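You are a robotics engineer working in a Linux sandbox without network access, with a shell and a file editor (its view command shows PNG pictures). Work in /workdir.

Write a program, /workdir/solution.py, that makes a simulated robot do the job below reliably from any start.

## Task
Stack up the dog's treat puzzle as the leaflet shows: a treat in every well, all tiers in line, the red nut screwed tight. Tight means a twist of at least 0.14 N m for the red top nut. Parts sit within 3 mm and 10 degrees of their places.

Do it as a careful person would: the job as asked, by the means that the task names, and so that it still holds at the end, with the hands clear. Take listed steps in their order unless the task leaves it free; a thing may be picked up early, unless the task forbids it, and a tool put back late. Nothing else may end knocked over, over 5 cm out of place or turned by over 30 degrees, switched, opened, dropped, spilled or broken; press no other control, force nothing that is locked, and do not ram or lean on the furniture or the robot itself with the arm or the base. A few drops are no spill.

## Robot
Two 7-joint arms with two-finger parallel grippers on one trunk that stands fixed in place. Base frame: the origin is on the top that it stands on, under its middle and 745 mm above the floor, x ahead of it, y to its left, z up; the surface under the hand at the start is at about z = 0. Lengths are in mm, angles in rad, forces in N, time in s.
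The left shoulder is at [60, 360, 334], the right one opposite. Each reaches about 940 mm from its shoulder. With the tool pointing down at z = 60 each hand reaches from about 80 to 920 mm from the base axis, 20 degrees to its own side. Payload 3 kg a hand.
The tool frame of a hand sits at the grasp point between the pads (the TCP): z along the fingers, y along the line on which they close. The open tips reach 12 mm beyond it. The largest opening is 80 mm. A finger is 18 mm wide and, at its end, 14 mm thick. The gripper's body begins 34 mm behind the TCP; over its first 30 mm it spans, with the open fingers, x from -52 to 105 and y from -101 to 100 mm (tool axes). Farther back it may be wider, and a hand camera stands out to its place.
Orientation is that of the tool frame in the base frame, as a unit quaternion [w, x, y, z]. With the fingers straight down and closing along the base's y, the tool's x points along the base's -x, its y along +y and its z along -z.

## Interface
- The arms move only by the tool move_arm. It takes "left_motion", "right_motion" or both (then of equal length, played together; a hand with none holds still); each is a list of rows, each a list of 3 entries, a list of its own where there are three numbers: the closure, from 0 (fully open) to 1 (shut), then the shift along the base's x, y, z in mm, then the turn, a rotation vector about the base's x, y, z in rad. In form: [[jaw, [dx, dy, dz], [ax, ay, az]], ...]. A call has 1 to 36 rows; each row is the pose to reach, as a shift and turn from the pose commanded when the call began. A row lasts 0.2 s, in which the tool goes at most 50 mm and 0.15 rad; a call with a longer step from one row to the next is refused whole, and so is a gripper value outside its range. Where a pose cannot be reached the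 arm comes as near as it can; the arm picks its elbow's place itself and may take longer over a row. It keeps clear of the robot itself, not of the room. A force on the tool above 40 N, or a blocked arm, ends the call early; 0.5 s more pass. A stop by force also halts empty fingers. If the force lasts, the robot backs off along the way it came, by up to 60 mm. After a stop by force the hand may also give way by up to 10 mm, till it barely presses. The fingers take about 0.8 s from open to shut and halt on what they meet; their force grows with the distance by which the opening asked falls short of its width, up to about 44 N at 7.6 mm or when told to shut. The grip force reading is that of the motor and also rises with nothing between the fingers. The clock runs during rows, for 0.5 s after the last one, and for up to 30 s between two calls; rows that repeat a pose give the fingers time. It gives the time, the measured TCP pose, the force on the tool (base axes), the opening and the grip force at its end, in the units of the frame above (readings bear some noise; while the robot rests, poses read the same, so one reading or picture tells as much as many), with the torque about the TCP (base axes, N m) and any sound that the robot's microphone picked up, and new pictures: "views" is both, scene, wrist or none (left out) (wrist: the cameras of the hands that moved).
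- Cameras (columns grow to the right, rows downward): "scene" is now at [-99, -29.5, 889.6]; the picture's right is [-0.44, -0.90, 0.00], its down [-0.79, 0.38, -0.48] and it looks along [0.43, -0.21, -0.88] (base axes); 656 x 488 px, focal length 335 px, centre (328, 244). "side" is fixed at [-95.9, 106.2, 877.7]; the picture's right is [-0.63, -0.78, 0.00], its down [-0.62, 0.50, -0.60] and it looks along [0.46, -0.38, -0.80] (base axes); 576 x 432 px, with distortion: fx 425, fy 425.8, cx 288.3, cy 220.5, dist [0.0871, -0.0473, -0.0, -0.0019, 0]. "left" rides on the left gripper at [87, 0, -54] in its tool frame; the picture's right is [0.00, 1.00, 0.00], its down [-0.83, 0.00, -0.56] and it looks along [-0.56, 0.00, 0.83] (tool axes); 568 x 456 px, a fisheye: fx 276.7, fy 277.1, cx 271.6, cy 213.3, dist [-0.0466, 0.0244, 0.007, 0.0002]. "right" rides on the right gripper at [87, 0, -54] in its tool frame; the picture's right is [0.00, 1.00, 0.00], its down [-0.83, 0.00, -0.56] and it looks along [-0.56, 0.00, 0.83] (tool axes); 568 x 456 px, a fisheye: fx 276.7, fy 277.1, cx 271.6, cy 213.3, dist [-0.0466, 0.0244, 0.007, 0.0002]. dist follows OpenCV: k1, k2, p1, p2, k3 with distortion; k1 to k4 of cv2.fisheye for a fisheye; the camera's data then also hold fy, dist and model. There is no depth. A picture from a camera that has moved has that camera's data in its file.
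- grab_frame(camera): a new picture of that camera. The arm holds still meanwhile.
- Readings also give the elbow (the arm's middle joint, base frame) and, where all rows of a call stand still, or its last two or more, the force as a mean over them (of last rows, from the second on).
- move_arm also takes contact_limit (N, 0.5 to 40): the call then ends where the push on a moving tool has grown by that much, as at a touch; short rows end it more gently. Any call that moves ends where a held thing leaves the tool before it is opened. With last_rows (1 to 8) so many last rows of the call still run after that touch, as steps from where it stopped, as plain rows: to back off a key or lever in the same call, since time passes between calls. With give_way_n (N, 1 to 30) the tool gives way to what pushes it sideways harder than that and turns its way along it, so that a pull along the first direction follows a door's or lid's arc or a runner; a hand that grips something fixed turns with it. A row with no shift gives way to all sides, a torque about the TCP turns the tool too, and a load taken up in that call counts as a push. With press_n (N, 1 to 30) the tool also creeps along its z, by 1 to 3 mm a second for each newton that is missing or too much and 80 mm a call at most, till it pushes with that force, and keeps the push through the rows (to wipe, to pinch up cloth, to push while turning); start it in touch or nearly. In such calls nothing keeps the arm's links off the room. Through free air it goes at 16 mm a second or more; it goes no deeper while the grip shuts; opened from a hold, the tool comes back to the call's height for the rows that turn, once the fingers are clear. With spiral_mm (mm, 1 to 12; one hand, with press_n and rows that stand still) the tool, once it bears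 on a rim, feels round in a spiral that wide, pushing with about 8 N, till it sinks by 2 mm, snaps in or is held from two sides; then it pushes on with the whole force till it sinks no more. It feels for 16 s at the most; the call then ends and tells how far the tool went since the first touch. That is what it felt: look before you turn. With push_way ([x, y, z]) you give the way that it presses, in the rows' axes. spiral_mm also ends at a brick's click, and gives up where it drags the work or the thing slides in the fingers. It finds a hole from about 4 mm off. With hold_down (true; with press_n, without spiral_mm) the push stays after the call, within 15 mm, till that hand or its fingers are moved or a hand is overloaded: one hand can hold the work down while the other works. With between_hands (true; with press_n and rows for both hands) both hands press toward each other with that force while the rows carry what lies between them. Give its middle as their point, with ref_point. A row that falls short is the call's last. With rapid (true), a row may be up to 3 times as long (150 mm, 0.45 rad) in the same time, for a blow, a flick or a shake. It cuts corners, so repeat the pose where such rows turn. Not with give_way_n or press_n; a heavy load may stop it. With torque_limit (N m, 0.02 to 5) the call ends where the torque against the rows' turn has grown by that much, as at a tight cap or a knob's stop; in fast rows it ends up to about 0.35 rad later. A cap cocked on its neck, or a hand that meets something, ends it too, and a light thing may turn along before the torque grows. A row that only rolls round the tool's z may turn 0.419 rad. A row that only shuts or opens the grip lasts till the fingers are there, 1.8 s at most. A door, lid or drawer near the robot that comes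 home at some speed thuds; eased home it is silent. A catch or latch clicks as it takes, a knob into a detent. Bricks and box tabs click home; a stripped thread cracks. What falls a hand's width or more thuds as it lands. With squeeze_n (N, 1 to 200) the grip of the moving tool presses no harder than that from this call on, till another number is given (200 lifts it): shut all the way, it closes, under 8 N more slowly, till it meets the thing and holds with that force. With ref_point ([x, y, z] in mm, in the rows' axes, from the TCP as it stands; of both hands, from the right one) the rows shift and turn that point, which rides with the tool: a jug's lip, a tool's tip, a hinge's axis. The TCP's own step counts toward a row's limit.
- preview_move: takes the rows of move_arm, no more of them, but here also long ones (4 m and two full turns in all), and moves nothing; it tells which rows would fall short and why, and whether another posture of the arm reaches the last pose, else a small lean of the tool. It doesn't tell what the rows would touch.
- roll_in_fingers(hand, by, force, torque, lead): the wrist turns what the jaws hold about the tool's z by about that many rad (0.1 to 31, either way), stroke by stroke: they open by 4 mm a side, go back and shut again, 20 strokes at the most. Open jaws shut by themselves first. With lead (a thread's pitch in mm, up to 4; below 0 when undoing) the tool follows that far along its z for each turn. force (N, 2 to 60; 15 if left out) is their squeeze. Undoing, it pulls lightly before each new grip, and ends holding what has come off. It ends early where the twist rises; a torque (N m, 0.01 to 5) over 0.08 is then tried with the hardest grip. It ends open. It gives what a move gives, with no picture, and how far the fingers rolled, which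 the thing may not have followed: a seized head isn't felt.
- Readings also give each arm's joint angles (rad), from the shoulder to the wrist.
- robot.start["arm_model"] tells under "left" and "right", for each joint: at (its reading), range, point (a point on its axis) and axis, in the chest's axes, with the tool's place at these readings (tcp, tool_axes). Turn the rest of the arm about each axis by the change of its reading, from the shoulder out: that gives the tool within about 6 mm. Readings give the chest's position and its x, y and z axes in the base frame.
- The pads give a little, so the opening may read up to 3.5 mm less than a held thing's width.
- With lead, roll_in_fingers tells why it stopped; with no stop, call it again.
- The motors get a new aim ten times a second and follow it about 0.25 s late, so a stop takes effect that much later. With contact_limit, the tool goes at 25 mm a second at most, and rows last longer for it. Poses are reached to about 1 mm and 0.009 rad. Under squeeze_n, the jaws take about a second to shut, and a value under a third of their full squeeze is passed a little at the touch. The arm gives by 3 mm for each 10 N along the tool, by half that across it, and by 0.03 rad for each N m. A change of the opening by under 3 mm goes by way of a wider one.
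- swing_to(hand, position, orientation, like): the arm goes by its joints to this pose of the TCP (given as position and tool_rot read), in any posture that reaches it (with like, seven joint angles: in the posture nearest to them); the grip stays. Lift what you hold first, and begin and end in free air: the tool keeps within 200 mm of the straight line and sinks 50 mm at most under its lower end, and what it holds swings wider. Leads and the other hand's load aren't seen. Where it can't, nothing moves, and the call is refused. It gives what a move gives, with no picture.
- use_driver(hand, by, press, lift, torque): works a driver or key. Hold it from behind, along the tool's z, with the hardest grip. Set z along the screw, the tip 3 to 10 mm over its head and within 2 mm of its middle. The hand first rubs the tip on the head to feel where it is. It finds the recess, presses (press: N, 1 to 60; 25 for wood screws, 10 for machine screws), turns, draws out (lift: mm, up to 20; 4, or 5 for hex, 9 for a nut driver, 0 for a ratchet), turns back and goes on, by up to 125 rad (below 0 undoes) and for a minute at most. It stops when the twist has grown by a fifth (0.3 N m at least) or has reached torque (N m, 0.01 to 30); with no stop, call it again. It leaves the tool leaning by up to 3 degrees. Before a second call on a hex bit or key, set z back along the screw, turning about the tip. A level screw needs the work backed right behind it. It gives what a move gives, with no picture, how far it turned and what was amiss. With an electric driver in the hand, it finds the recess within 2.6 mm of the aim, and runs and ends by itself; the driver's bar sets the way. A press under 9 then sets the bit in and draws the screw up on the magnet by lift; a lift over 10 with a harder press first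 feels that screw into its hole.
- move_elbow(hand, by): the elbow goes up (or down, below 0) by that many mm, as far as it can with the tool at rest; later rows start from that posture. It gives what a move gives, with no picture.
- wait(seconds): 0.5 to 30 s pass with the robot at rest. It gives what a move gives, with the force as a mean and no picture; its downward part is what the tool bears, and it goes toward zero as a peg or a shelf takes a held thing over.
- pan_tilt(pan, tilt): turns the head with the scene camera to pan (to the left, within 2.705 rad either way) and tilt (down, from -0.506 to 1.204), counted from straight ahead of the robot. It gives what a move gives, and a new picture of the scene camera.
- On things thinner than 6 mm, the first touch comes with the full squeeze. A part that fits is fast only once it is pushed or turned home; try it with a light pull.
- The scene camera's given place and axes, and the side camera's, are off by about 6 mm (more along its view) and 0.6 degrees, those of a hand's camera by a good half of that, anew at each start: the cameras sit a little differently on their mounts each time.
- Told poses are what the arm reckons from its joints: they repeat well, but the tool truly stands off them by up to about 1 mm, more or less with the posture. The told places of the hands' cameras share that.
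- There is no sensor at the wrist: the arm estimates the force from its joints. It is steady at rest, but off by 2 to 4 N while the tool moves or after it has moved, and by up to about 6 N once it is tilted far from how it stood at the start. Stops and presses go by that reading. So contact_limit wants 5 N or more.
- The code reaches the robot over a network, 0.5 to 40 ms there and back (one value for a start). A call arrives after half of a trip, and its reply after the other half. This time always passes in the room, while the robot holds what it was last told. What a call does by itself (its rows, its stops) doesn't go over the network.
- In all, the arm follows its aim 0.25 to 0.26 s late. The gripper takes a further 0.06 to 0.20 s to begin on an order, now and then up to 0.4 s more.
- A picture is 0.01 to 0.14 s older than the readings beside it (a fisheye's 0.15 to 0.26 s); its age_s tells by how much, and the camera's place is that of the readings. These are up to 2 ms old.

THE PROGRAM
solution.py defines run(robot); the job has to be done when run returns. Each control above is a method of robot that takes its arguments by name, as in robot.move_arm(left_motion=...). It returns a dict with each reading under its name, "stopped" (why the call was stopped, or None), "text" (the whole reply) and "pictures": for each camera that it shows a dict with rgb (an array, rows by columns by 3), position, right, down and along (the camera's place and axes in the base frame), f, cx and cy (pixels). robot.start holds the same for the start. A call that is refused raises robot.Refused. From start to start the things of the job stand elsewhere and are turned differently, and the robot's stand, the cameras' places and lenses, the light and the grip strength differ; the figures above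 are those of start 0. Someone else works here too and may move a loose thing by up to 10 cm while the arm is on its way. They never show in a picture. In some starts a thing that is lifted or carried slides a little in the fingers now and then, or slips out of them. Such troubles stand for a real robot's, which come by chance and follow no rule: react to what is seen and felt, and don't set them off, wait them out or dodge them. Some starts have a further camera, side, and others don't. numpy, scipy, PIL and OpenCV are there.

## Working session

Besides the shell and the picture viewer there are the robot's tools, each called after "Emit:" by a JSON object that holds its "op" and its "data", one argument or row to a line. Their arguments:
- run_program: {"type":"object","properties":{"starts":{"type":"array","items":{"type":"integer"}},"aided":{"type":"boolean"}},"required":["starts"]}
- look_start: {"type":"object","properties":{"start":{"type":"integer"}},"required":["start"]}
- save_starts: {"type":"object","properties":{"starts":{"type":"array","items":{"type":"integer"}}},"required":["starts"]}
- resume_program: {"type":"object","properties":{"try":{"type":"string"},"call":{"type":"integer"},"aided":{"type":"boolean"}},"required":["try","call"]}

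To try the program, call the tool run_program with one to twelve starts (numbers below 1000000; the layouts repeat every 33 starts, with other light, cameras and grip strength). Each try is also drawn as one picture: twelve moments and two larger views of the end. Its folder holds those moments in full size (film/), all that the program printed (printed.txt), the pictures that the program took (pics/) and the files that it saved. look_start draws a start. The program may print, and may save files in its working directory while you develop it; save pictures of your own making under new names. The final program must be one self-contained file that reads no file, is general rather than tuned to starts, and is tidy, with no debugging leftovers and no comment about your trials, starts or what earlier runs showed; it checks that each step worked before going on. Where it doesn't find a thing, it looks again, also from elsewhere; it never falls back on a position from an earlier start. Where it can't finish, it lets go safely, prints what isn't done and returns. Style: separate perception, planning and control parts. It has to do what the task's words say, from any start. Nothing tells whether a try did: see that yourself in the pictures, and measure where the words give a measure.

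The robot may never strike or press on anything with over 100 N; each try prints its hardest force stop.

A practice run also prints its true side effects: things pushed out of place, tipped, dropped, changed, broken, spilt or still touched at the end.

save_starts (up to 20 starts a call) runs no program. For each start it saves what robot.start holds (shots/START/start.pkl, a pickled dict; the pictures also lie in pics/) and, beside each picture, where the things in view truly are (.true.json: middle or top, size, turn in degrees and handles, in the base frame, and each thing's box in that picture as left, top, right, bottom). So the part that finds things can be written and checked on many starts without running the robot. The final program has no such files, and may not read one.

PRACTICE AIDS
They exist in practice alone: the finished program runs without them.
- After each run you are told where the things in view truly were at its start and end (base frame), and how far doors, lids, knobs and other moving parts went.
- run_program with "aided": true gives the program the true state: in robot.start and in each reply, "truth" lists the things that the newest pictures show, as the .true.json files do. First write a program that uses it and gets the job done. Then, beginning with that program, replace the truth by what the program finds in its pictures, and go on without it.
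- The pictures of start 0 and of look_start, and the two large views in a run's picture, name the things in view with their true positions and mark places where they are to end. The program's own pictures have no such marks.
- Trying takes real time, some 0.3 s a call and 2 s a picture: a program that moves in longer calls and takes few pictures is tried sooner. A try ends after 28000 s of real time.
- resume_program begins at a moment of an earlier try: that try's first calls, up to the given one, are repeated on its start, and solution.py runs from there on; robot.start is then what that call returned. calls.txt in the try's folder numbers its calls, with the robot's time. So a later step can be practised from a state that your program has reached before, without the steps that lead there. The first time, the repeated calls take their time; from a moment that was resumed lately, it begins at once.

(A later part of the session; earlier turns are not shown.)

Emit:
{"op": "run_program", "data": {
  "starts": [78,75,54,57,60,65,62,35],
  "aided": true
}}

```text
start 78: the program ran to its end; ended at 801 s after 410 calls; force stops 0; side effects: none; picture: runs/031_start78/film.png
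truly, at the start (base frame, mm): teal puzzle tier middle [648.0, -407.0, 21.0], turned -19.0 degrees; orange puzzle tier middle [349.0, -116.0, 21.0], turned 135.0 degrees; purple puzzle tier middle [255.0, -7.0, 21.0], turned -135.0 degrees; yellow puzzle cover middle [552.0, -304.0, 17.0], turned -135.0 degrees; round dog treat middle [438.0, -207.0, 18.0], turned -77.0 degrees; round dog treat middle [405.0, -506.0, 8.0], turned -132.0 degrees; round dog treat middle [190.0, -100.0, 18.0], turned 166.0 degrees; round dog treat middle [448.0, -554.0, 8.0], turned -11.0 degrees; round dog treat middle [156.0, -6.0, 12.0], turned -138.0 degrees; round dog treat middle [235.0, -294.0, 8.0], turned 1.0 degrees; round dog treat middle [268.0, -329.0, 8.0], turned -85.0 degrees; round dog treat middle [496.0, -239.0, 18.0], turned 160.0 degrees; red top nut middle [453.0, -124.0, 21.0], turned 110.0 degrees; puzzle leaflet middle [629.0, -64.0, 133.0], turned -45.0 degrees; puzzle base middle [357.0, -265.0, 74.0], turned -45.0 degrees; white toy board middle [400.0, -223.0, 5.0], turned -45.0 degrees
truly, at the end (base frame, mm): teal puzzle tier middle [357.0, -265.0, 55.0], turned -45.0 degrees; orange puzzle tier middle [357.0, -266.0, 77.0], turned 134.0 degrees; purple puzzle tier middle [357.0, -265.0, 99.0], turned -45.0 degrees; yellow puzzle cover middle [357.0, -265.0, 117.0], turned 135.0 degrees; round dog treat middle [395.0, -302.0, 34.0], turned -167.0 degrees; round dog treat middle [394.0, -302.0, 99.0], turned -177.0 degrees; round dog treat middle [394.0, -304.0, 77.0], turned -91.0 degrees; round dog treat middle [319.0, -227.0, 77.0], turned 94.0 degrees; round dog treat middle [320.0, -228.0, 99.0], turned 37.0 degrees; round dog treat middle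 [320.0, -228.0, 56.0], turned 129.0 degrees; round dog treat middle [393.0, -303.0, 56.0], turned 126.0 degrees; round dog treat middle [319.0, -229.0, 34.0], turned -26.0 degrees; red top nut middle [357.0, -265.0, 136.0], turned -117.0 degrees
experiment full
   !237 move_arm stopped in row 4 (left hand): the held thing left the tool; the commanded pose is now the measured one
Trying again: the purple tier is not between the fingers
252 studied purple [('[257 -8 21]', 0)] true [([256.0, -7.0, 21.0], 0, -135.0)]
308-326 laid treat (was 87)
The puzzle is stacked and its nut is tight.
S13 0.7. 1.6. 0.0. 0.7. 0.7. 1.0. 1.6. 0.7. 0.0. 0.7. r 0.7. 0.0. 0.0.
MB 271 real 1747 s; cpu 66 calls 411

start 75: the program ran to its end; ended at 799 s after 412 calls; force stops 0; side effects: none; picture: runs/031_start75/film.png
truly, at the start (base frame, mm): teal puzzle tier middle [700.0, -406.0, 17.0], turned -161.0 degrees; orange puzzle tier middle [417.0, -97.0, 21.0], turned 123.0 degrees; purple puzzle tier middle [216.0, -11.0, 21.0], turned -110.0 degrees; yellow puzzle cover middle [564.0, -324.0, 17.0], turned -135.0 degrees; round dog treat middle [244.0, -306.0, 8.0], turned 26.0 degrees; round dog treat middle [516.0, -295.0, 18.0], turned 63.0 degrees; round dog treat middle [197.0, -216.0, 18.0], turned 126.0 degrees; round dog treat middle [282.0, -393.0, 8.0], turned 9.0 degrees; round dog treat middle [209.0, -276.0, 12.0], turned 136.0 degrees; round dog treat middle [511.0, -193.0, 18.0], turned -147.0 degrees; round dog treat middle [144.0, -247.0, 8.0], turned -42.0 degrees; round dog treat middle [373.0, -482.0, 8.0], turned 18.0 degrees; red top nut middle [460.0, -459.0, 21.0], turned 44.0 degrees; puzzle leaflet middle [629.0, -64.0, 133.0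], turned -45.0 degrees; white toy board middle [400.0, -223.0, 5.0], turned -45.0 degrees; puzzle base middle [357.0, -265.0, 74.0], turned -45.0 degrees
truly, at the end (base frame, mm): teal puzzle tier middle [357.0, -265.0, 55.0], turned -45.0 degrees; orange puzzle tier middle [357.0, -265.0, 77.0], turned 135.0 degrees; purple puzzle tier middle [357.0, -265.0, 99.0], turned -45.0 degrees; yellow puzzle cover middle [357.0, -265.0, 117.0], turned -45.0 degrees; round dog treat middle [395.0, -303.0, 34.0], turned -20.0 degrees; round dog treat middle [395.0, -302.0, 56.0], turned -86.0 degrees; round dog treat middle [319.0, -228.0, 77.0], turned -53.0 degrees; round dog treat middle [394.0, -302.0, 99.0], turned 112.0 degrees; round dog treat middle [320.0, -227.0, 34.0], turned 90.0 degrees; round dog treat middle [320.0, -227.0, 56.0], turned 31.0 degrees; round dog treat middle [320.0, -227.0, 99.0], turned -129.0 degrees; round dog treat middle [394.0, -302.0, 78.0], turned 32.0 degrees; red top nut middle [357.0, -265.0, 136.0], turned 121.0 degrees
experiment full
71-82 laid treat (was 89)
95 studied treat [('[307 -123 22]', 90)] true 
105-116 laid treat (was 90)
127 studied treat [('[303 -118 17]', 0)] true 
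The puzzle is stacked and its nut is tight.
S13 0.7. r r 0.7. 0.0. 0.7. 0.7. 1.0. 0.7. 0.7. 0.0. 0.7. 0.7. 0.0. 0.0.
MB 244 real 1744 s; cpu 79 calls 413

start 54: the program ran to its end; ended at 767 s after 386 calls; force stops 0; side effects: none; picture: runs/031_start54/film.png
truly, at the start (base frame, mm): teal puzzle tier middle [651.0, -440.0, 19.0], turned -76.0 degrees; orange puzzle tier middle [293.0, -102.0, 21.0], turned 44.0 degrees; purple puzzle tier middle [278.0, -15.0, 21.0], turned -134.0 degrees; yellow puzzle cover middle [509.0, -525.0, 17.0], turned 74.0 degrees; round dog treat middle [401.0, -423.0, 18.0], turned 30.0 degrees; round dog treat middle [309.0, -344.0, 18.0], turned 4.0 degrees; round dog treat middle [149.0, -243.0, 8.0], turned -124.0 degrees; round dog treat middle [368.0, -126.0, 18.0], turned -128.0 degrees; round dog treat middle [455.0, -73.0, 18.0], turned 15.0 degrees; round dog treat middle [265.0, -387.0, 8.0], turned 117.0 degrees; round dog treat middle [204.0, 34.0, 12.0], turned -137.0 degrees; round dog treat middle [449.0, -234.0, 18.0], turned 35.0 degrees; red top nut middle [545.0, -171.0, 21.0], turned -174.0 degrees; puzzle leaflet middle [629.0, -64.0, 133.0], turned -45.0 degrees; white toy board middle [400.0, -223.0, 5.0], turned -45.0 degrees; puzzle base middle [357.0, -265.0, 74.0], turned -45.0 degrees
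truly, at the end (base frame, mm): teal puzzle tier middle [357.0, -264.0, 55.0], turned 135.0 degrees; orange puzzle tier middle [357.0, -265.0, 77.0], turned 135.0 degrees; purple puzzle tier middle [357.0, -265.0, 99.0], turned -45.0 degrees; yellow puzzle cover middle [357.0, -265.0, 117.0], turned -45.0 degrees; round dog treat middle [395.0, -303.0, 78.0], turned 59.0 degrees; round dog treat middle [320.0, -226.0, 34.0], turned -26.0 degrees; round dog treat middle [318.0, -229.0, 77.0], turned -105.0 degrees; round dog treat middle [395.0, -301.0, 56.0], turned -69.0 degrees; round dog treat middle [320.0, -227.0, 56.0], turned 151.0 degrees; round dog treat middle [395.0, -305.0, 99.0], turned -121.0 degrees; round dog treat middle [320.0, -228.0, 99.0], turned 60.0 degrees; round dog treat middle [394.0, -303.0, 34.0], turned 5.0 degrees; red top nut middle [357.0, -265.0, 136.0], turned -68.0 degrees
experiment full
237 studied purple [('[342 -60 21]', 0)] true [([341.0, -61.0, 21.0], 0, -131.0)]
292-303 laid treat (was 34)
The puzzle is stacked and its nut is tight.
S13 0.7. 0.7. 1.0. 1.6. 0.7. 1.0. 0.7. 2.1. p 1.0. 2.6. r 0.7. 1.0. 0.0.
MB 267 real 1661 s; cpu 61 calls 387

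start 57: the program ran to its end; ended at 777 s after 396 calls; force stops 0; side effects: none; picture: runs/031_start57/film.png
truly, at the start (base frame, mm): teal puzzle tier middle [680.0, -400.0, 20.0], turned 131.0 degrees; orange puzzle tier middle [318.0, -71.0, 21.0], turned -135.0 degrees; purple puzzle tier middle [104.0, -131.0, 21.0], turned -55.0 degrees; yellow puzzle cover middle [552.0, -304.0, 17.0], turned -135.0 degrees; round dog treat middle [433.0, -64.0, 18.0], turned -31.0 degrees; round dog treat middle [187.0, -284.0, 8.0], turned -154.0 degrees; round dog treat middle [287.0, -378.0, 8.0], turned -136.0 degrees; round dog treat middle [506.0, -153.0, 18.0], turned 83.0 degrees; round dog treat middle [133.0, 6.0, 8.0], turned 156.0 degrees; round dog treat middle [569.0, -459.0, 18.0], turned 99.0 degrees; round dog treat middle [265.0, -18.0, 18.0], turned -11.0 degrees; round dog treat middle [453.0, -166.0, 18.0], turned 75.0 degrees; red top nut middle [348.0, -444.0, 11.0], turned -73.0 degrees; puzzle leaflet middle [629.0, -64.0, 133.0], turned -45.0 degrees; puzzle base middle [357.0, -265.0, 74.0], turned -45.0 degrees; white toy board middle [400.0, -223.0, 5.0], turned -45.0 degrees
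truly, at the end (base frame, mm): teal puzzle tier middle [357.0, -266.0, 55.0], turned -45.0 degrees; orange puzzle tier middle [357.0, -265.0, 77.0], turned -45.0 degrees; purple puzzle tier middle [357.0, -265.0, 99.0], turned -46.0 degrees; yellow puzzle cover middle [357.0, -266.0, 117.0], turned 135.0 degrees; round dog treat middle [320.0, -228.0, 34.0], turned 120.0 degrees; round dog treat middle [320.0, -227.0, 77.0], turned -125.0 degrees; round dog treat middle [394.0, -302.0, 56.0], turned 103.0 degrees; round dog treat middle [320.0, -227.0, 99.0], turned -112.0 degrees; round dog treat middle [394.0, -302.0, 78.0], turned 157.0 degrees; round dog treat middle [395.0, -304.0, 99.0], turned 46.0 degrees; round dog treat middle [395.0, -301.0, 34.0], turned 123.0 degrees; round dog treat middle [321.0, -228.0, 56.0], turned -105.0 degrees; red top nut middle [357.0, -265.0, 136.0], turned 61.0 degrees
experiment full
268 studied treat [('[472 -465 18]', 0)] true 
347-357 laid red (was 0)
The puzzle is stacked and its nut is tight.
S13 1.6. 0.7. 1.0. 0.7. 1.6. 0.0. 0.7. 0.7. 0.0. p 1.6. 0.7. 1.0. r 0.0.
MB 235 real 1713 s; cpu 75 calls 397

start 60: the program ran to its end; ended at 710 s after 347 calls; force stops 0; side effects: none; picture: runs/031_start60/film.png
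truly, at the start (base frame, mm): teal puzzle tier middle [636.0, -405.0, 21.0], turned -44.0 degrees; orange puzzle tier middle [346.0, 33.0, 21.0], turned -137.0 degrees; purple puzzle tier middle [188.0, 22.0, 18.0], turned -144.0 degrees; yellow puzzle cover middle [493.0, -548.0, 16.0], turned -136.0 degrees; round dog treat middle [558.0, -207.0, 18.0], turned -54.0 degrees; round dog treat middle [284.0, -318.0, 18.0], turned 89.0 degrees; round dog treat middle [257.0, -383.0, 8.0], turned 42.0 degrees; round dog treat middle [636.0, -324.0, 18.0], turned 40.0 degrees; round dog treat middle [344.0, -384.0, 18.0], turned -122.0 degrees; round dog treat middle [424.0, -105.0, 18.0], turned -171.0 degrees; round dog treat middle [120.0, -84.0, 18.0], turned -88.0 degrees; round dog treat middle [527.0, -237.0, 18.0], turned -133.0 degrees; red top nut middle [482.0, -176.0, 21.0], turned 65.0 degrees; puzzle leaflet middle [629.0, -64.0, 133.0], turned -45.0 degrees; white toy board middle [400.0, -223.0, 5.0], turned -45.0 degrees
truly, at the end (base frame, mm): teal puzzle tier middle [357.0, -266.0, 55.0], turned -45.0 degrees; orange puzzle tier middle [357.0, -266.0, 77.0], turned -45.0 degrees; purple puzzle tier middle [358.0, -265.0, 99.0], turned -45.0 degrees; yellow puzzle cover middle [357.0, -265.0, 117.0], turned 135.0 degrees; round dog treat middle [394.0, -302.0, 77.0], turned 66.0 degrees; round dog treat middle [394.0, -302.0, 34.0], turned 118.0 degrees; round dog treat middle [319.0, -228.0, 99.0], turned -153.0 degrees; round dog treat middle [395.0, -303.0, 99.0], turned -20.0 degrees; round dog treat middle [319.0, -227.0, 34.0], turned -137.0 degrees; round dog treat middle [320.0, -228.0, 77.0], turned 8.0 degrees; round dog treat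 middle [394.0, -302.0, 56.0], turned -14.0 degrees; round dog treat middle [320.0, -227.0, 56.0], turned 138.0 degrees; red top nut middle [357.0, -265.0, 136.0], turned -169.0 degrees
experiment full
The puzzle is stacked and its nut is tight.
S13 0.7. 0.7. 1.4. 0.7. 1.6. 1.0. 0.7. 0.7. 1.0. 0.7. 0.7. 1.0. 0.0.
MB 233 real 1626 s; cpu 70 calls 348

start 65: the program ran to its end; ended at 973 s after 496 calls; force stops 0; side effects: none; picture: runs/031_start65/film.png
truly, at the start (base frame, mm): teal puzzle tier middle [661.0, -385.0, 21.0], turned 122.0 degrees; orange puzzle tier middle [212.0, -339.0, 16.0], turned -136.0 degrees; purple puzzle tier middle [203.0, -80.0, 21.0], turned 29.0 degrees; yellow puzzle cover middle [552.0, -304.0, 17.0], turned -135.0 degrees; round dog treat middle [456.0, -153.0, 18.0], turned 112.0 degrees; round dog treat middle [466.0, -548.0, 8.0], turned 149.0 degrees; round dog treat middle [478.0, -194.0, 18.0], turned -52.0 degrees; round dog treat middle [540.0, -533.0, 13.0], turned -90.0 degrees; round dog treat middle [141.0, -224.0, 8.0], turned -28.0 degrees; round dog treat middle [621.0, -491.0, 8.0], turned 165.0 degrees; round dog treat middle [359.0, -16.0, 18.0], turned -151.0 degrees; round dog treat middle [403.0, -472.0, 12.0], turned -39.0 degrees; red top nut middle [424.0, -67.0, 21.0], turned 103.0 degrees; puzzle leaflet middle [629.0, -64.0, 133.0], turned -45.0 degrees; white toy board middle [400.0, -223.0, 5.0], turned -45.0 degrees; puzzle base middle [357.0, -265.0, 74.0], turned -45.0 degrees
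truly, at the end (base frame, mm): teal puzzle tier middle [357.0, -265.0, 55.0], turned -45.0 degrees; orange puzzle tier middle [357.0, -265.0, 77.0], turned -45.0 degrees; purple puzzle tier middle [357.0, -265.0, 99.0], turned 135.0 degrees; yellow puzzle cover middle [357.0, -265.0, 117.0], turned 135.0 degrees; round dog treat middle [320.0, -228.0, 34.0], turned 172.0 degrees; round dog treat middle [394.0, -302.0, 78.0], turned -165.0 degrees; round dog treat middle [394.0, -302.0, 56.0], turned 103.0 degrees; round dog treat middle [394.0, -301.0, 99.0], turned -73.0 degrees; round dog treat middle [320.0, -227.0, 56.0], turned 2.0 degrees; round dog treat middle [319.0, -227.0, 77.0], turned 70.0 degrees; round dog treat middle [394.0, -302.0, 34.0], turned 119.0 degrees; round dog treat middle [320.0, -227.0, 99.0], turned -1.0 degrees; red top nut middle [357.0, -265.0, 136.0], turned -142.0 degrees
experiment full
   !79 move_arm stopped in row 3 (left hand): the held thing left the tool; the commanded pose is now the measured one
Trying again: the treat is not between the fingers
96 studied treat [('[480 -193 17]', 0)] true 
   !130 move_arm stopped in row 4 (right hand): the held thing left the tool; the commanded pose is now the measured one
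Trying again: the teal tier is not between the fingers
147 studied teal [('[672 -402 20]', 7)] true [([672.0, -402.0, 20.0], 7, 122.0)]
329 studied treat [('[540 -533 13]', 38)] true 
339-349 laid treat (was 38)
386-396 laid treat (was 87)
406 studied treat [('[453 -175 18]', 0)] true 
The puzzle is stacked and its nut is tight.
S13 p 0.7. 0.7. 1.0. 0.7. 0.7. 1.4. 1.6. 0.7. 1.4. p r 0.7. r 1.6. 1.4. 0.0.
MB 295 real 2051 s; cpu 76 calls 497

start 62: the program ran to its end; ended at 1051 s after 571 calls; force stops 0; side effects: none; picture: runs/031_start62/film.png
truly, at the start (base frame, mm): teal puzzle tier middle [545.0, -438.0, 21.0], turned -135.0 degrees; orange puzzle tier middle [248.0, -141.0, 21.0], turned -135.0 degrees; purple puzzle tier middle [197.0, -37.0, 21.0], turned -109.0 degrees; yellow puzzle cover middle [481.0, -375.0, 17.0], turned -135.0 degrees; round dog treat middle [277.0, -490.0, 8.0], turned -54.0 degrees; round dog treat middle [434.0, -600.0, 18.0], turned -91.0 degrees; round dog treat middle [222.0, -481.0, 8.0], turned 160.0 degrees; round dog treat middle [235.0, -445.0, 12.0], turned 138.0 degrees; round dog treat middle [301.0, -194.0, 18.0], turned 65.0 degrees; round dog treat middle [565.0, -542.0, 8.0], turned -43.0 degrees; round dog treat middle [11.0, -180.0, 18.0], turned 90.0 degrees; round dog treat middle [434.0, -250.0, 18.0], turned -131.0 degrees; red top nut middle [494.0, -271.0, 21.0], turned 69.0 degrees; puzzle leaflet middle [572.0, -145.0, 133.0], turned -46.0 degrees; puzzle base middle [286.0, -336.0, 74.0], turned -45.0 degrees; white toy board middle [329.0, -293.0, 5.0], turned -45.0 degrees
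truly, at the end (base frame, mm): teal puzzle tier middle [286.0, -336.0, 55.0], turned 135.0 degrees; orange puzzle tier middle [286.0, -336.0, 77.0], turned -45.0 degrees; purple puzzle tier middle [286.0, -336.0, 99.0], turned -45.0 degrees; yellow puzzle cover middle [286.0, -336.0, 117.0], turned 135.0 degrees; round dog treat middle [323.0, -373.0, 56.0], turned 21.0 degrees; round dog treat middle [249.0, -298.0, 77.0], turned -136.0 degrees; round dog treat middle [324.0, -373.0, 99.0], turned 83.0 degrees; round dog treat middle [249.0, -299.0, 99.0], turned 169.0 degrees; round dog treat middle [323.0, -373.0, 34.0], turned 65.0 degrees; round dog treat middle [324.0, -373.0, 78.0], turned -28.0 degrees; round dog treat middle [250.0, -297.0, 56.0], turned 0.0 degrees; round dog treat middle [249.0, -299.0, 34.0], turned 139.0 degrees; red top nut middle [286.0, -336.0, 136.0], turned -164.0 degrees
experiment full
60 studied treat [('[235 -444 12]', 90)] true 
70-81 laid treat (was 0)
94-111 laid treat (was 91)
123 studied treat [('[110 -203 22]', 90)] true 
Trying again: the teal tier needs another grip
169-179 laid teal (was 0)
Trying again: the left arm finds no way to its goal
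   !228 refused swing_to it found no way there; nothing moved
Trying again: the left arm finds no way to its goal
314-323 laid treat (was 0)
382-393 laid treat (was 3)
431-446 laid treat (was 90)
456 studied treat [('[334 -202 22]', 90)] true 
466-475 laid treat (was 89)
484 studied treat [('[378 -232 17]', 0)] true 
The puzzle is stacked and its nut is tight.
S13 0.7. p r r 0.7. 0.0. 0.7. 2.1. 0.0. 0.7. r 0.7. 0.0. r 0.7. r r 1.6. 0.0. 0.0.
MB 242 real 2215 s; cpu 125 calls 572

start 35: the program ran to its end; ended at 814 s after 421 calls; force stops 0; side effects: none; picture: runs/031_start35/film.png
truly, at the start (base frame, mm): teal puzzle tier middle [615.0, -368.0, 21.0], turned -135.0 degrees; orange puzzle tier middle [318.0, -71.0, 21.0], turned -135.0 degrees; purple puzzle tier middle [255.0, -7.0, 21.0], turned -135.0 degrees; yellow puzzle cover middle [653.0, -453.0, 12.0], turned -142.0 degrees; round dog treat middle [91.0, -192.0, 8.0], turned 25.0 degrees; round dog treat middle [421.0, -528.0, 8.0], turned -167.0 degrees; round dog treat middle [172.0, 42.0, 8.0], turned 40.0 degrees; round dog treat middle [374.0, -459.0, 8.0], turned 139.0 degrees; round dog treat middle [271.0, -351.0, 8.0], turned -44.0 degrees; round dog treat middle [421.0, -133.0, 18.0], turned -146.0 degrees; round dog treat middle [216.0, 57.0, 12.0], turned -129.0 degrees; round dog treat middle [554.0, -293.0, 18.0], turned 115.0 degrees; red top nut middle [200.0, -274.0, 11.0], turned -112.0 degrees; puzzle leaflet middle [629.0, -64.0, 133.0], turned -45.0 degrees; puzzle base middle [357.0, -265.0, 74.0], turned -45.0 degrees; white toy board middle [400.0, -223.0, 5.0], turned -45.0 degrees
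truly, at the end (base frame, mm): teal puzzle tier middle [357.0, -266.0, 55.0], turned 135.0 degrees; orange puzzle tier middle [357.0, -266.0, 77.0], turned -45.0 degrees; purple puzzle tier middle [357.0, -266.0, 99.0], turned -45.0 degrees; yellow puzzle cover middle [357.0, -265.0, 117.0], turned 135.0 degrees; round dog treat middle [320.0, -228.0, 56.0], turned 69.0 degrees; round dog treat middle [319.0, -228.0, 77.0], turned -62.0 degrees; round dog treat middle [395.0, -302.0, 34.0], turned 71.0 degrees; round dog treat middle [394.0, -304.0, 78.0], turned 141.0 degrees; round dog treat middle [395.0, -303.0, 99.0], turned 92.0 degrees; round dog treat middle [394.0, -303.0, 56.0], turned 34.0 degrees; round dog treat middle [320.0, -228.0, 99.0], turned 105.0 degrees; round dog treat middle [320.0, -227.0, 34.0], turned 175.0 degrees; red top nut middle [357.0, -265.0, 136.0], turned 145.0 degrees
experiment full
Trying again: the right arm finds no way to its goal
269-280 laid treat (was 0)
Trying again: the right arm finds no way to its goal
Trying again: the right arm finds no way to its goal
Trying again: the right arm finds no way to its goal
317-328 laid treat (was 88)
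338 studied treat [('[426 -149 17]', 0)] true 
The puzzle is stacked and its nut is tight.
S13 p p 0.7. 0.7. 1.0. 0.7. 0.7. 1.0. 1.6. 0.7. 1.0. r 0.7. r 0.7. 1.0. 0.0.
MB 237 real 1796 s; cpu 95 calls 422
```

```bash
cd /workdir; python3 z9.py 031; python3 z6.py | tail -8; cat runs/031_start54/trace.txt | tail -60; cat why.py
```

```text
031_start35 248 l purple lever 39 off [ 0. -1.] tilt 0 -> [(133, 1), (99, 0)] [357.0, -265.0] [357.0, -265.0, 74.0]
031_start57 166 l orange lever 39 off [ 1. -2.] tilt 0 -> [(133, 1), (77, 0)] [357.0, -265.0] [357.0, -265.0, 74.0]
031_start65 230 l orange lever 50 off [ 0. -2.] tilt 0 -> [(133, 1), (77, 0)] [357.0, -265.0] [357.0, -265.0, 74.0]
031_start65 448 r yellow lever 15 off [ 1. -1.] tilt 3 -> [(128, 2), (117, 0)] [357.0, -265.0] [358.0, -265.0, 74.0]
33 4
end posture vs like [0.03 0.08 0.22 0.81]
[('stops so far: 1, the hardest at 40 N', 53), ('heard: thud', 1)]
026_start34 243 stopped (left hand): the held thing left the tool; the commanded pose is now the [ 0.83  0.5   0.01  1.97 -0.01  0.67  1.36] [ 1.08  0.78  0.03  1.32 -0.03  1.04 -2.81] [ 1.09  0.74 -0.03  1.4   0.02  1.   -2.37] [473.9 -93.8 115.3] [ 392.15 -302.82  171.31]
026_start49 278 stopped (left hand): the force on the tool passed its limit at 40 N (the reading [ 0.26  1.07  1.2   1.65 -0.94  0.97 -3.58] [ 0.28  0.43  0.41  1.32 -0.4   1.26 -3.17] [ 0.22  0.46  0.53  1.44 -0.41  1.11 -3.21] [ 304.8 -300.3  182.6] [677.37  -6.29 429.8 ]
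026_start9 389 stopped (right hand): the held thing left the tool; the commanded pose is now th [ 1.12  0.31 -0.46  2.4  -0.83  0.88 -0.65] [ 2.14  0.28 -1.28  2.71 -1.19  0.53 -0.63] [ 2.08  0.24 -1.22  2.7  -1.23  0.57 -0.6 ] [ 471.  -167.8  112.3] [ 376.61 -122.68  112.67]
028_start56 222 stopped (left hand): the held thing left the tool; the commanded pose is now the [ 1.41 -0.13 -0.18  2.76 -0.06  0.52 -1.08] [ 1.12  0.61  0.04  1.59 -0.03  0.94  0.38] [ 1.13  0.51  0.04  1.75 -0.03  0.89  0.17] [187.1  -4.6 154.4] [ 343.46 -274.98  178.69]
028_start65 335 stopped (right hand): the held thing left the tool; the commanded pose is now th [-0.43  0.42  0.03  2.1   0.14  0.86  0.35] [ 0.39  0.22  0.01  2.39  0.17  0.86 -2.87] [ 0.08  0.2   0.04  2.48  0.24  0.46 -1.72] [ 556.4 -551.1  105. ] [ 453.13 -172.83  111.32]
030_start78 372 stopped (left hand): the force on the tool passed its limit at 40 N (the reading [ 0.91  0.01  0.33  2.4  -0.01  0.73 -1.12] [-0.16  1.03  1.01  2.44  0.12 -0.42  1.82] [0.6  0.6  0.46 2.06 0.08 0.87 0.71] [ 223.4 -103.3  210.1] [ 365.73 -110.44   71.71]
36 t63 survey 13 parts; mounts [0.9 3.9 -2.4] [0.3 0.6 -1.7]
46 t97 take treat l [450.4 -233.0 17.7] tilt 0  
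58 t107   check treat True 1v [0.3 0.2] true off [0.0 -0.7 0.5] tilt 0
70 t122 take treat l [310.4 -343.3 18.1] tilt 0  
82 t133   check treat True 1v [0.6 -0.7] true off [-0.0 0.7 0.5] tilt 0
94 t152 take teal r [650.1 -440.3 19.4] tilt 6  
104 t169   check teal True 1v [0.5 -0.3 1.0 0.1] true off [0.7 0.7 0.0] tilt 0 yaw 0
115 t190 take treat l [368.2 -124.7 18.2] tilt 0  
128 t202   check treat True 1v [0.6 -0.6] true off [-0.7 1.4 0.5] tilt 0
138 t219 take treat l [455.3 -71.3 18.1] tilt 0  
150 t233   check treat True 1v [0.1 -0.4] true off [-0.0 0.7 0.5] tilt 0
160 t248 take orange l [294.9 -101.2 21.8] tilt 0  
170 t262   check orange True 1v [0.2 0.6 1.2 0.1] true off [0.7 -0.7 0.0] tilt 0 yaw 0
181 t281 take treat r [400.5 -423.9 17.8] tilt 0  
193 t290   check treat True 1v [-0.6 -0.9] true off [0.7 0.0 0.5] tilt 0
204 t312 take treat l [150.9 -240.9 8.0] tilt 0  
216 t322   check treat True 1v [-0.0 1.3] true off [-0.0 -2.1 0.5] tilt 0
224 t334 take purple l [278.2 -13.9 21.9] tilt 0 REPLAN 
246 t365 take purple l [341.5 -59.6 21.8] tilt 0  
255 t382   check purple True 1v [0.0 -0.2 1.1 -0.0] true off [0.7 -0.7 0.0] tilt 0 yaw 0
267 t405 take treat l [266.2 -385.8 7.7] tilt 0  
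281 t424   check treat True 1v [-1.3 0.6] true off [2.2 -1.4 0.5] tilt 0
291 t441 take treat l [205.1 35.5 13.7] tilt 34  RELAY
314 t469 take treat l [420.8 -143.3 18.0] tilt 0  
327 t482   check treat True 1v [0.3 -0.3] true off [0.7 0.0 -0.5] tilt 0
338 t500 take yellow r [510.4 -524.4 16.9] tilt 0  
347 t513   check yellow True 1v [-0.4 -0.6 0.9 -0.1] true off [0.7 -0.7 0.0] tilt 0 yaw 0
358 t532 take red l [546.3 -168.8 21.4] tilt 0  
385 t764   check red True 1v [0.4 -0.4 1.8 0.0] true off [-0.0 0.0 0.8] tilt 0
from rp import *
import sys
m=boot(sys.argv[1],own=True); P=print
f=lambda v,k=0:'['+' '.join(f'{x:.{k}f}' for x in v)+']'
R=m.Planner.route
def route(s,hand,a,b,boxes,idle=None,refused=()):
    r=R(s,hand,a,b,boxes,idle,refused)
    if r is None:
        arm=s.arms[hand]; P(len(m.R.log),'NOROUTE',hand,len(refused))
        for q in (a,b):
            T,links=arm.chain(q); o,w=(s.obstacles(hand,idle=idle,swinging=k) for k in (0,1))
            P('    ',f(T[:3,3]),f(T[:3,2],1),f(q,1),'room',f([o.room(T,boxes),w.room(T,boxes)]),'links',f([o.room_for_links(links),w.room_for_links(links)]))
    return r
m.Planner.route=route
A=m.Planner.adjust
def adjust(s,pick,before):
    r=A(s,pick,before)
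    if not r: P(len(m.R.log),'adjust no',pick.part.kind,f((pick.part.pose-before)[:3,3],1),f(m.turn_between(before,pick.part.pose),2),'reach',pick.reach is not None)
    return r
m.Planner.adjust=adjust
M=m.Hands.move
def move(s,hand,goal,*a,**k):
    r=M(s,hand,goal,*a,**k); o=m.R.log[-1][2]
    t=[l for l in o['text'].split('\n') if 'out of reach' in l]
    if t: P(len(m.R.log)-1,'short',hand,f(goal[:3,3]),f(goal[:3,2],1),f(s.posture(hand),1),t[0].split('can:')[1][:110],'' if r else 'FAILED')
    return r
m.Hands.move=move
play(m)
```

```bash
cd /workdir && cat src/c_plan.py | sed -n 1,420p
```

```text
# ======================================================================================
# Planning
# ======================================================================================

def tool_axes(yaw, pitch=0.0):
    """Fingers down, the camera looking toward yaw; pitch lifts the camera's side."""
    return about_z(yaw) @ np.diag([-1.0, 1.0, -1.0]) @ about_y(pitch)


def balls(points, radius=0.0):
    points = np.asarray(points, float).reshape(-1, 3)
    return np.column_stack([points, np.broadcast_to(radius, len(points))])


class Arm:
    """The kinematics of one arm."""
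    UPPER, FORE, WRIST = np.array([82.5, 0, 316]), np.array([-82.5, 0, 384]), np.array([-88.0, 0, 207])
    SPAN = 810.0  # from the shoulder to the last joint
    RADII = np.array([62, 62, 68, 68, 62, 62, 62, 60, 55, 55, 55, 55], float)

    def __init__(self, start, hand):
        model = start["arm_model"][hand]
        self.shoulder = np.add(model["point"][0], start["chest position"])
        self.low, self.high = np.array(model["range"], float).T
        self.signs = np.ones(7)
        self.signs[::2] = np.sign(model["axis"][0][2])

    def chain(self, posture):
        """The tool's pose, and balls that enclose the links."""
        q = np.asarray(posture) * self.signs
        upper = about_z(q[0]) @ about_y(q[1]) @ about_z(q[2])
        fore = upper @ about_y(q[3])
        last = fore @ about_z(q[4]) @ about_y(q[5])
        elbow = self.shoulder + upper @ self.UPPER
        wrist = elbow + fore @ self.FORE
        pivot = about_z(q[0]) @ (0, 58, 0)
        centres = [self.shoulder + pivot, self.shoulder - pivot,
                   self.shoulder + upper @ (0, 0, 120), self.shoulder + upper @ (0, 0, 220),
                   elbow + upper @ (0, 50, 0), elbow + upper @ (0, -50, 0),
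                   elbow + fore @ (-82.5, 0, 110), elbow + fore @ (-82.5, 0, 240),
                   wrist + last @ (0, 50, 0), wrist + last @ (0, -50, 0),
                   wrist + last @ (-88, 0, -25), wrist + last @ (-88, 0, 45)]
        return frame(last @ about_z(q[6]), wrist + last @ self.WRIST), balls(centres, self.RADII)

    def postures(self, tool):
        """Postures that give this tool pose, for a row of angles of the last joint."""
        q7 = np.linspace(self.low[6], self.high[6], 200) * self.signs[6]
        last = tool[:3, :3] @ about_z(-q7)
        span = tool[:3, 3] - last @ self.WRIST - self.shoulder
        a, b = np.linalg.norm(self.UPPER), np.linalg.norm(self.FORE)
        straight = np.arctan2(self.UPPER[0], self.UPPER[2]) - np.arctan2(self.FORE[0], self.FORE[2])
        found = []
        with np.errstate(invalid="ignore"):
            q4 = straight + np.arccos(((span ** 2).sum(1) - a * a - b * b) / (2 * a * b))
            in_fore = about_y(-q4) @ self.UPPER + self.FORE
            in_last = np.einsum("nji,nj->ni", last, span)
            bend = np.arccos(in_fore[:, 2] / np.hypot(in_last[:, 0], in_last[:, 2]))
            for way in (1, -1):
                q6 = way * bend - np.arctan2(in_last[:, 0], in_last[:, 2])
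                bent = np.einsum("nij,nj->ni", about_y(q6), in_last)
                q5 = np.arctan2(in_fore[:, 1], in_fore[:, 0]) - np.arctan2(bent[:, 1], bent[:, 0])
                upper = last @ about_y(-q6) @ about_z(-q5) @ about_y(-q4)
                for s in (1, -1):
                    q1 = np.arctan2(s * upper[:, 1, 2], s * upper[:, 0, 2])
                    q3 = np.arctan2(s * upper[:, 2, 1], -s * upper[:, 2, 0])
                    found.append(np.stack([q1, s * np.arccos(upper[:, 2, 2]), q3, q4, q5, q6, q7], 1))
            q = (np.concatenate(found) * self.signs - self.low) % (2 * np.pi) + self.low
            return q[(self.slack(q) > 0.06) & (np.abs(q[:, 2]) < 1.5) & (np.abs(q[:, 4]) < 2.0)]

    def slack(self, postures):
        return np.minimum(postures - self.low, self.high - postures).min(-1)

    def strain(self, postures):
        """Low for a posture with the elbow up, a straight forearm and room in each joint."""
        room = np.minimum(postures - self.low, self.high - postures)
        crowded = (np.maximum(0.45 - room, 0) ** 2).sum(-1) * 9
        twists = np.abs(postures[..., [2, 4]])
        return crowded + twists @ (0.5, 0.4) + np.maximum(twists - 0.9, 0) @ (5, 3)

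    def nearest(self, tool, posture):
        """The posture for a nearby tool pose that this one leads to, or None."""
        found = self.postures(tool)
        if not len(found):
            return None
        steps = np.linalg.norm(found - posture, axis=1)
        return found[steps.argmin()] if steps.min() < 1.2 else None

    def foot(self):
        x, y = self.shoulder[:2]
        column = [(x + dx, y, z) for z in (0, 35, 70, 105) for dx in (0, -70)]
        neck = [(x, y, z) for z in (170, 205, 240, 275)]
        return np.vstack([balls(column, 98), balls(neck, 70)])

    def body(self, posture):
        """Balls that enclose the whole arm and its hand."""
        tool, links = self.chain(posture)
        hand = [(0, y, z) for y in (-60, 0, 60) for z in (-20, -70, -125)] + [(70, 0, -70)]
        return np.vstack([links, balls(carry(tool, hand), 52)])


def trunk_balls():
    foot = [(36 * np.cos(a), 36 * np.sin(a), z) for a in np.arange(16) * np.pi / 8 for z in (12, 38)]
    plate = [(x, y, 96) for x in range(-114, 67, 12) for y in (-20, -7, 7, 20)]
    heights = np.arange(60, 880, 20)
    pole = np.stack([np.interp(heights, (120, 430, 890), (0, -70, -100)), 0 * heights, heights], 1)
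    return np.vstack([balls(foot, 20), balls(plate, 11), balls(pole, np.where(heights < 90, 36, 26))])


def leaflet_balls():
    xs = np.linspace(-LEAFLET_WIDTH / 2, LEAFLET_WIDTH / 2, 29)
    sheet = [(x, LEAFLET_LEAN * t, LEAFLET_HEIGHT * t) for x in xs for t in np.linspace(0, 1, 21)]
    prop = [(x, y, z) for x in xs[[0, -1]] for y in np.linspace(20, LEAFLET_DEPTH, 10)
            for z in np.arange(0, min(y / LEAFLET_LEAN, 0.9) * LEAFLET_HEIGHT, 25)]
    return balls(sheet + prop, 5)


def furniture_balls():
    """The fridge behind the leaflet and the counter at the table's end, in the leaflet's frame."""
    fridge_plan = [(x, 305) for x in range(-270, 500, 70)] + [(-270, y) for y in range(375, 700, 70)]
    fridge = [(x, y, z) for x, y in fridge_plan for z in range(60, 900, 70)]
    counter = [(x, y, z) for y in range(-470, 300, 70) for x, z in ((520, 60), (520, 125), (600, 125))]
    return balls(fridge + counter, 80)


class Obstacles:
    """Everything that one arm has to keep clear of, as balls over the board and the table."""
    PLENTY = 35.0
    WRIST_TO_SHOULDER = 170.0  # what the robot keeps between one arm's wrist and the other's shoulder
    SKINS = {shape: shape.skin() for shape in (TREAT, TIER, COVER, NUT, PLATE, BOSS)}
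    BACKDROP = np.vstack([leaflet_balls(), furniture_balls()])

    def __init__(self, world, other_arm, stand, without=None, stack=True):
        self.world, self.other_shoulder = world, other_arm[:2, :3]
        tall = [other_arm, stand, balls(carry(world.leaflet, self.BACKDROP[:, :3]), self.BACKDROP[:, 3])]
        for shape, offset in BASE[2:]:
            zs = np.arange(shape.height / 2 - shape.radius + 1, -shape.height / 2, -3.0)
            tall.append(balls(carry(world.base @ offset, np.outer(zs, UP)), shape.radius))
        solids = [(part.shape, part.pose) for part in world.parts
                  if part is not without and (stack or not part.seated)]
        if stack:
            solids += [(shape, world.base @ offset) for shape, offset in BASE[:2]]
        self.tall = np.vstack(tall)
        self.balls = np.vstack(tall + [balls(carry(pose, self.SKINS[shape])) for shape, pose in solids])

    def room(self, tool, boxes):
        """The least distance from boxes in the tool's frame to anything that stands on the table."""
        local, radii = (self.balls[:, :3] - tool[:3, 3]) @ tool[:3, :3], self.balls[:, 3]
        out = np.maximum(boxes[:, 0].min(0) - local, local - boxes[:, 1].max(0))
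        near = np.maximum(np.maximum(out[:, 0], out[:, 1]), out[:, 2]) < radii + self.PLENTY
        local = local[near].T[:, None]
        out = np.maximum(np.maximum(boxes[:, 0].T[..., None] - local, local - boxes[:, 1].T[..., None]), 0)
        return (np.sqrt((out * out).sum(0).min(0)) - radii[near]).min(initial=self.PLENTY)

    def height(self, tool, boxes):
        """The least height of boxes in the tool's frame over the board or the table."""
        corners = carry(tool, box_corners(boxes).reshape(-1, 3))
        return (corners[:, 2] - self.world.ground(corners, margin=2.0)).min()

    def room_along(self, poses, boxes, least):
        """The least room on a way down, or None if that is too little."""
        if self.height(poses[-1], boxes) < min(least, 1.5):
            return None
        if len(poses) == 2:
            poses = [poses[0] * (1 - share) + poses[1] * share for share in (0.0, 0.3, 0.55, 0.8, 1.0)]
        room = self.PLENTY
        for pose in poses[::-1]:
            room = min(room, self.room(pose, boxes))
            if room < least:
                return None
        return room

    def room_for_links(self, links):
        moving = links[3:]
        distance = cdist(moving[:, :3], self.tall[:, :3]) - self.tall[:, 3]
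        wrist = cdist(links[8:10, :3], self.other_shoulder).min() - self.WRIST_TO_SHOULDER
        return min((distance.min(1) - moving[:, 3]).min(), (moving[:, 2] - moving[:, 3]).min() - 50, wrist)


@dataclass(frozen=True)
class Handling:
    """How a kind of part is gripped."""
    grip_height: float  # of the point between the pads, over the part's middle
    squeeze: float  # N


HANDLING = {TREAT: Handling(4.5, 5), TIER: Handling(-1, 200), COVER: Handling(1.5, 200), NUT: Handling(0, 15)}
PAD = 8.0  # from the TCP to the point between the pads
HOVER = 85.0
SWING_ROOM = 14.0
RELAY_COST = 6.0
LEVEL_ENOUGH = np.radians(10)
PITCH_RANGE = np.radians((-28, 48))
PITCHES = np.radians((0, 15, -15, 30, 44))
STEEP_VIEWS, SLANT_VIEWS = (34, 17, 0), (0,)  # the hand's pitch in degrees; at 34 its camera looks straight down
YAWS = np.arange(24) * np.pi / 12
SLAB_OFFSETS = (0, 15, -15, 28, -28, 39, -39, 46, -46, 52, -52)  # of the pads from a slab's middle
END_OFFSET = 43  # beyond it, a slab's end can swing through under the palm
PARKED = {"left": np.array([0.96, -0.7, 0, 2.5, 0, 1.34, 0.0]),
          "right": np.array([-1.95, -0.15, 0.3, 2.35, 0, 0.94, -0.8])}


@dataclass
class Reach:
    """A way in for one hand: it swings to the first pose, and goes straight on through the others."""
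    hand: str
    poses: list
    posture: np.ndarray
    cost: float


@dataclass
class Grip:
    tool: np.ndarray
    in_hand: np.ndarray  # the part's pose in the tool's frame, once the fingers have closed
    opening: float  # of the fingers as they come down
    square: bool  # whether the part will sit true enough to be seated
    plumb: bool = False  # whether the hand comes straight down, and not along its fingers

    def off(self, by):
        """The tool's pose on its way in."""
        return raised(self.tool, by) if self.plumb else backed(self.tool, by)


@dataclass
class Stroke:
    """The fingertips come down on a part and draw it along."""
    reach: Reach
    opening: float
    way: np.ndarray
    cost: float


@dataclass
class Pick:
    part: Part
    grip: Grip
    reach: Reach
    to_seat: bool  # else the part has to be laid down and gripped anew
    cost: float


def backed(tool, by):
    return tool @ shift(z=-by)


def other_hand(hand):
    return HANDS[1 - HANDS.index(hand)]


def load_boxes(shape, in_hand):
    rims = shape.rims()
    slices = np.array_split(carry(in_hand, rims[rims[:, 0].argsort()]), 8 if shape.half else 1)
    return np.array([[points.min(0), points.max(0)] for points in slices])


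def gap_between(part, other):
    return other.shape.outside(carry(inverse(other.pose) @ part.pose, part.shape.rims())).min()


def cheapest(candidates, evaluate):
    """The cheapest result of evaluate, given (lower bound of the cost, candidate) pairs."""
    best = None
    for bound, candidate in sorted(candidates, key=lambda pair: pair[0]):
        if best is not None and bound >= best.cost - 0.45:
            break
        result = evaluate(candidate)
        if result is not None:
            result.cost += bound
            if best is None or result.cost < best.cost:
                best = result
    return best


def detour(exits, stations, passable):
    """Postures that lead by way of one or two stations from the first of a pair of exits to the last; or None."""
    firsts, lasts = ([*{id(pair[end]): pair[end] for pair in exits}.values()][:8] for end in (0, 1))
    paths = [[first] for first in firsts]
    for _ in range(2):
        longer, unreached = [], []
        for station in stations:
            path = next((path for path in paths if passable(path[-1], station)), None)
            if path is None:
                unreached.append(station)
                continue
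            longer.append(path + [station])
            for last in lasts:
                if passable(station, last):
                    return path + [station, last]
        paths, stations = longer[:20], unreached
    return None


def slab_grips(part):
    """(cost, pose of the pads, the part's pose between them, whether that is sure) across a slab's width,
    or across its thickness if it lies on its side. One that is upside down is best taken by its end.
    The pads give enough to leave a slab as it lies, if they lean only a little."""
    shape = part.shape
    for quarters in range(4):
        rolled = frame(turn((quarters * np.pi / 2, 0, 0)))
        face = part.pose @ rolled
        roll = np.arctan2(face[2, 1], face[2, 2])
        leans = {0.0, *np.round(np.array([0.0, 0.08, -0.08]) - roll, 2), round(-roll / 2, 2)} if abs(roll) < 1 else ()
        for lean, yaw, offset, pitch in product(leans, (0, np.pi), SLAB_OFFSETS, PITCHES):
            leant, slight = face @ frame(turn((lean, 0, 0))), abs(lean) < 0.09
            tips = (FINGER_REACH - PAD) * np.cos(pitch) + 9 * abs(np.sin(pitch))
            height = 12 if quarters % 2 else max(HANDLING[shape].grip_height, tips + 2.2 - shape.height / 2)
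            pads = leant @ frame(tool_axes(yaw, pitch), (offset * np.cos(yaw), 0, height + 25 * abs(lean)))
            cost = abs(offset) / 40 + 3 * abs(pitch)
            if quarters == 2:
                cost = 2 + 6 * (PITCHES.max() - pitch) if offset > END_OFFSET and pitch > 0.5 else cost + 7
            yield cost + 8 * abs(lean), pads, part.pose if slight else leant @ rolled.T, slight and not quarters


def round_grips(part):
    """The same for a treat or the nut. One that lies askew is taken so that it can be righted, if possible."""
    middle = part.pose[:3, 3]
    if tilt_of(part.pose) < LEVEL_ENOUGH:
        for yaw, pitch, roll in product(YAWS, PITCHES, (0, 0.2, -0.2)):
            axes = tool_axes(yaw, pitch) @ turn((roll, 0, 0))
            pads = frame(axes, middle + UP * HANDLING[part.shape].grip_height)
            yield 4 * abs(pitch) + 8 * abs(roll), pads, frame(about_z(yaw), middle), not roll
        for yaw, pitch in product(YAWS, np.radians((-20, -25, -30, 40, 46, 51))):
            off_middle = about_z(yaw) @ (5 * np.sign(pitch), 0, HANDLING[part.shape].grip_height + 0.5)
            pads = frame(tool_axes(yaw, pitch), middle + off_middle)
            yield 2 + 2 * abs(pitch), pads, frame(about_z(yaw), middle), False
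        return
    lean, tilt = np.arctan2(part.pose[1, 2], part.pose[0, 2]), tilt_of(part.pose)
    places = ((0, 1.5), (4.5, 1.5), (-4.5, 1.5), (0, 6), (0, 12))
    for yaw, pitch, (along, up) in product(lean + YAWS, np.radians((0, -10, -18, -27, 15, 30, 42, 47)), places):
        askew = wrap(lean - yaw, np.pi) * (slope_of(part.pose) > LEVEL_ENOUGH)
        if up > 2 and abs(askew) < 1.3 or along and abs(askew) > 0.3:
            continue
        settled = frame(about_z(-askew * (abs(askew) < 0.6)) @ part.pose[:3, :3], middle)
        pads = frame(tool_axes(yaw, pitch), middle + about_z(yaw) @ (along, 0, up))
        left = abs(righting(part.shape, inverse(pads) @ settled)[1])
        rights_it = abs(askew) < 0.6 and left < max(np.radians(35), tilt - np.radians(50))
        cost = 4 * (left - max(0, tilt - np.pi / 2)) + 5 * abs(askew) if rights_it else 7 + abs(np.sin(2 * askew))
        yield cost + abs(pitch) + (abs(along) + up) / 5, pads, settled, False


def grips(part):
    """(cost, grip) for the ways to take hold of a part. In a narrow place the fingers open less, or
    come down to one side and draw the part over as they close."""
    found = []
    for cost, pads, settled, square in (slab_grips if part.shape.half else round_grips)(part):
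        in_hand = inverse(backed(pads, PAD)) @ settled
        width = part.shape.height if on_edge(part.shape, in_hand) else 2 * part.shape.radius
        for more, spare, aside in ((0, 16, 0), (0.8, 8, 0), (1.6, 24, 8), (1.6, 24, -8)):
            found.append((cost + more, Grip(pads @ shift(0, aside, -PAD), in_hand, width + spare, square)))
        if abs(pads[2, 0]) > 0.3:
            found.append((cost + 1, Grip(backed(pads, PAD), in_hand, width + 10, square, plumb=True)))
    return found


def touches(face, yaws, pitches, fingers):
    """(cost, grip) for the ways to set fingertips on the middle of a face. fingers gives pairs of
    the opening, and the place between or under the tips along the tool's y."""
    for yaw, pitch, (opening, aside) in product(yaws, pitches, fingers):
        axes = tool_axes(yaw, pitch)
        lowest_edge = axes @ (-9 * np.sign(pitch), aside, FINGER_REACH)
        yield 3 * abs(pitch), Grip(face @ frame(axes, -lowest_edge), None, opening, False, plumb=True)


def on_edge(shape, in_hand):
    """Whether it is a slab that is held across its thickness."""
    return shape.half and abs(in_hand[1, 2]) > 0.7


def righting(shape, in_hand):
    """The tool's pitch that brings a held part nearest to level, and the tilt that is left."""
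    if shape.half:
        needed = wrap(np.arctan2(in_hand[2, 0], in_hand[0, 0]), np.pi)
    else:
        needed = np.arctan2(in_hand[0, 2], -in_hand[2, 2])
    pitch = np.clip(needed, *PITCH_RANGE)
    return pitch, needed - pitch


def way_down(shape, in_hand, spot, yaw):
    """Tool poses that set a held part down on a spot. A slab on edge is leant so that it settles top up."""
    lean = 0.6 * np.sign(in_hand[1, 2]) * bool(on_edge(shape, in_hand))
    tool = frame(turn(about_z(yaw)[:, 0] * lean) @ tool_axes(yaw, righting(shape, in_hand)[0]))
    corners = carry(tool, box_corners(hand_boxes(2 * shape.radius + 12)))
    held = tool @ in_hand
    lowest = min(carry(held, shape.rims())[:, 2].min(), corners[..., 2].min() - 1.5)
    tool[:3, 3] = spot - (held[0, 3], held[1, 3], lowest - 0.5)
    return [raised(tool, 45), tool]


def way_over(shape, in_hand, spot, yaw):
    """Tool poses that turn over a slab held by its end. Its far end is set down past the upright, and
    it pivots between the pads as they come down along an arc, which widens so that it cannot jam."""
    pads, end, steep = carry(inverse(in_hand), PAD * UP), shape.half + shape.radius, np.radians(70)
    lever = np.array([-abs(pads[0]) - end, 0, pads[2] + shape.height / 2])
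    first = (0, steep, righting(shape, in_hand)[0] + steep - np.pi)
    arc = []
    for wider, rise, pitch in np.linspace(first, (10, 0.05, -0.15), 9):
        point = spot + about_z(yaw) @ (about_y(rise) @ lever + (end - wider, 0, 0.5))
        arc.append(backed(frame(tool_axes(yaw, pitch), point), PAD))
    return [raised(arc[0], 30), *arc]


def seat_poses(step, seat, in_hand):
    """Tool poses that hold a part at its seat, or over it where the fingers cannot follow."""
    shape = SHAPES[step.kind]
    tools = [seat @ frame(about_z(yaw)) @ inverse(in_hand) for yaw in ((0, np.pi) if shape.half else YAWS)]
    if shape is not TREAT:
        return tools
    rim = seat[2, 3] - TREAT.height / 2 + WELL_DEPTH
    tips = box_corners(hand_boxes(2 * TREAT.radius)[:4]).reshape(-1, 3)
    return [raised(tool, rim + 1.5 - carry(tool, tips)[:, 2].min()) for tool in tools]


class Planner:
    """Chooses hands, grips, postures and routes. The idle arm is taken to be parked."""

    def __init__(self, start, world):
        self.world = world
```

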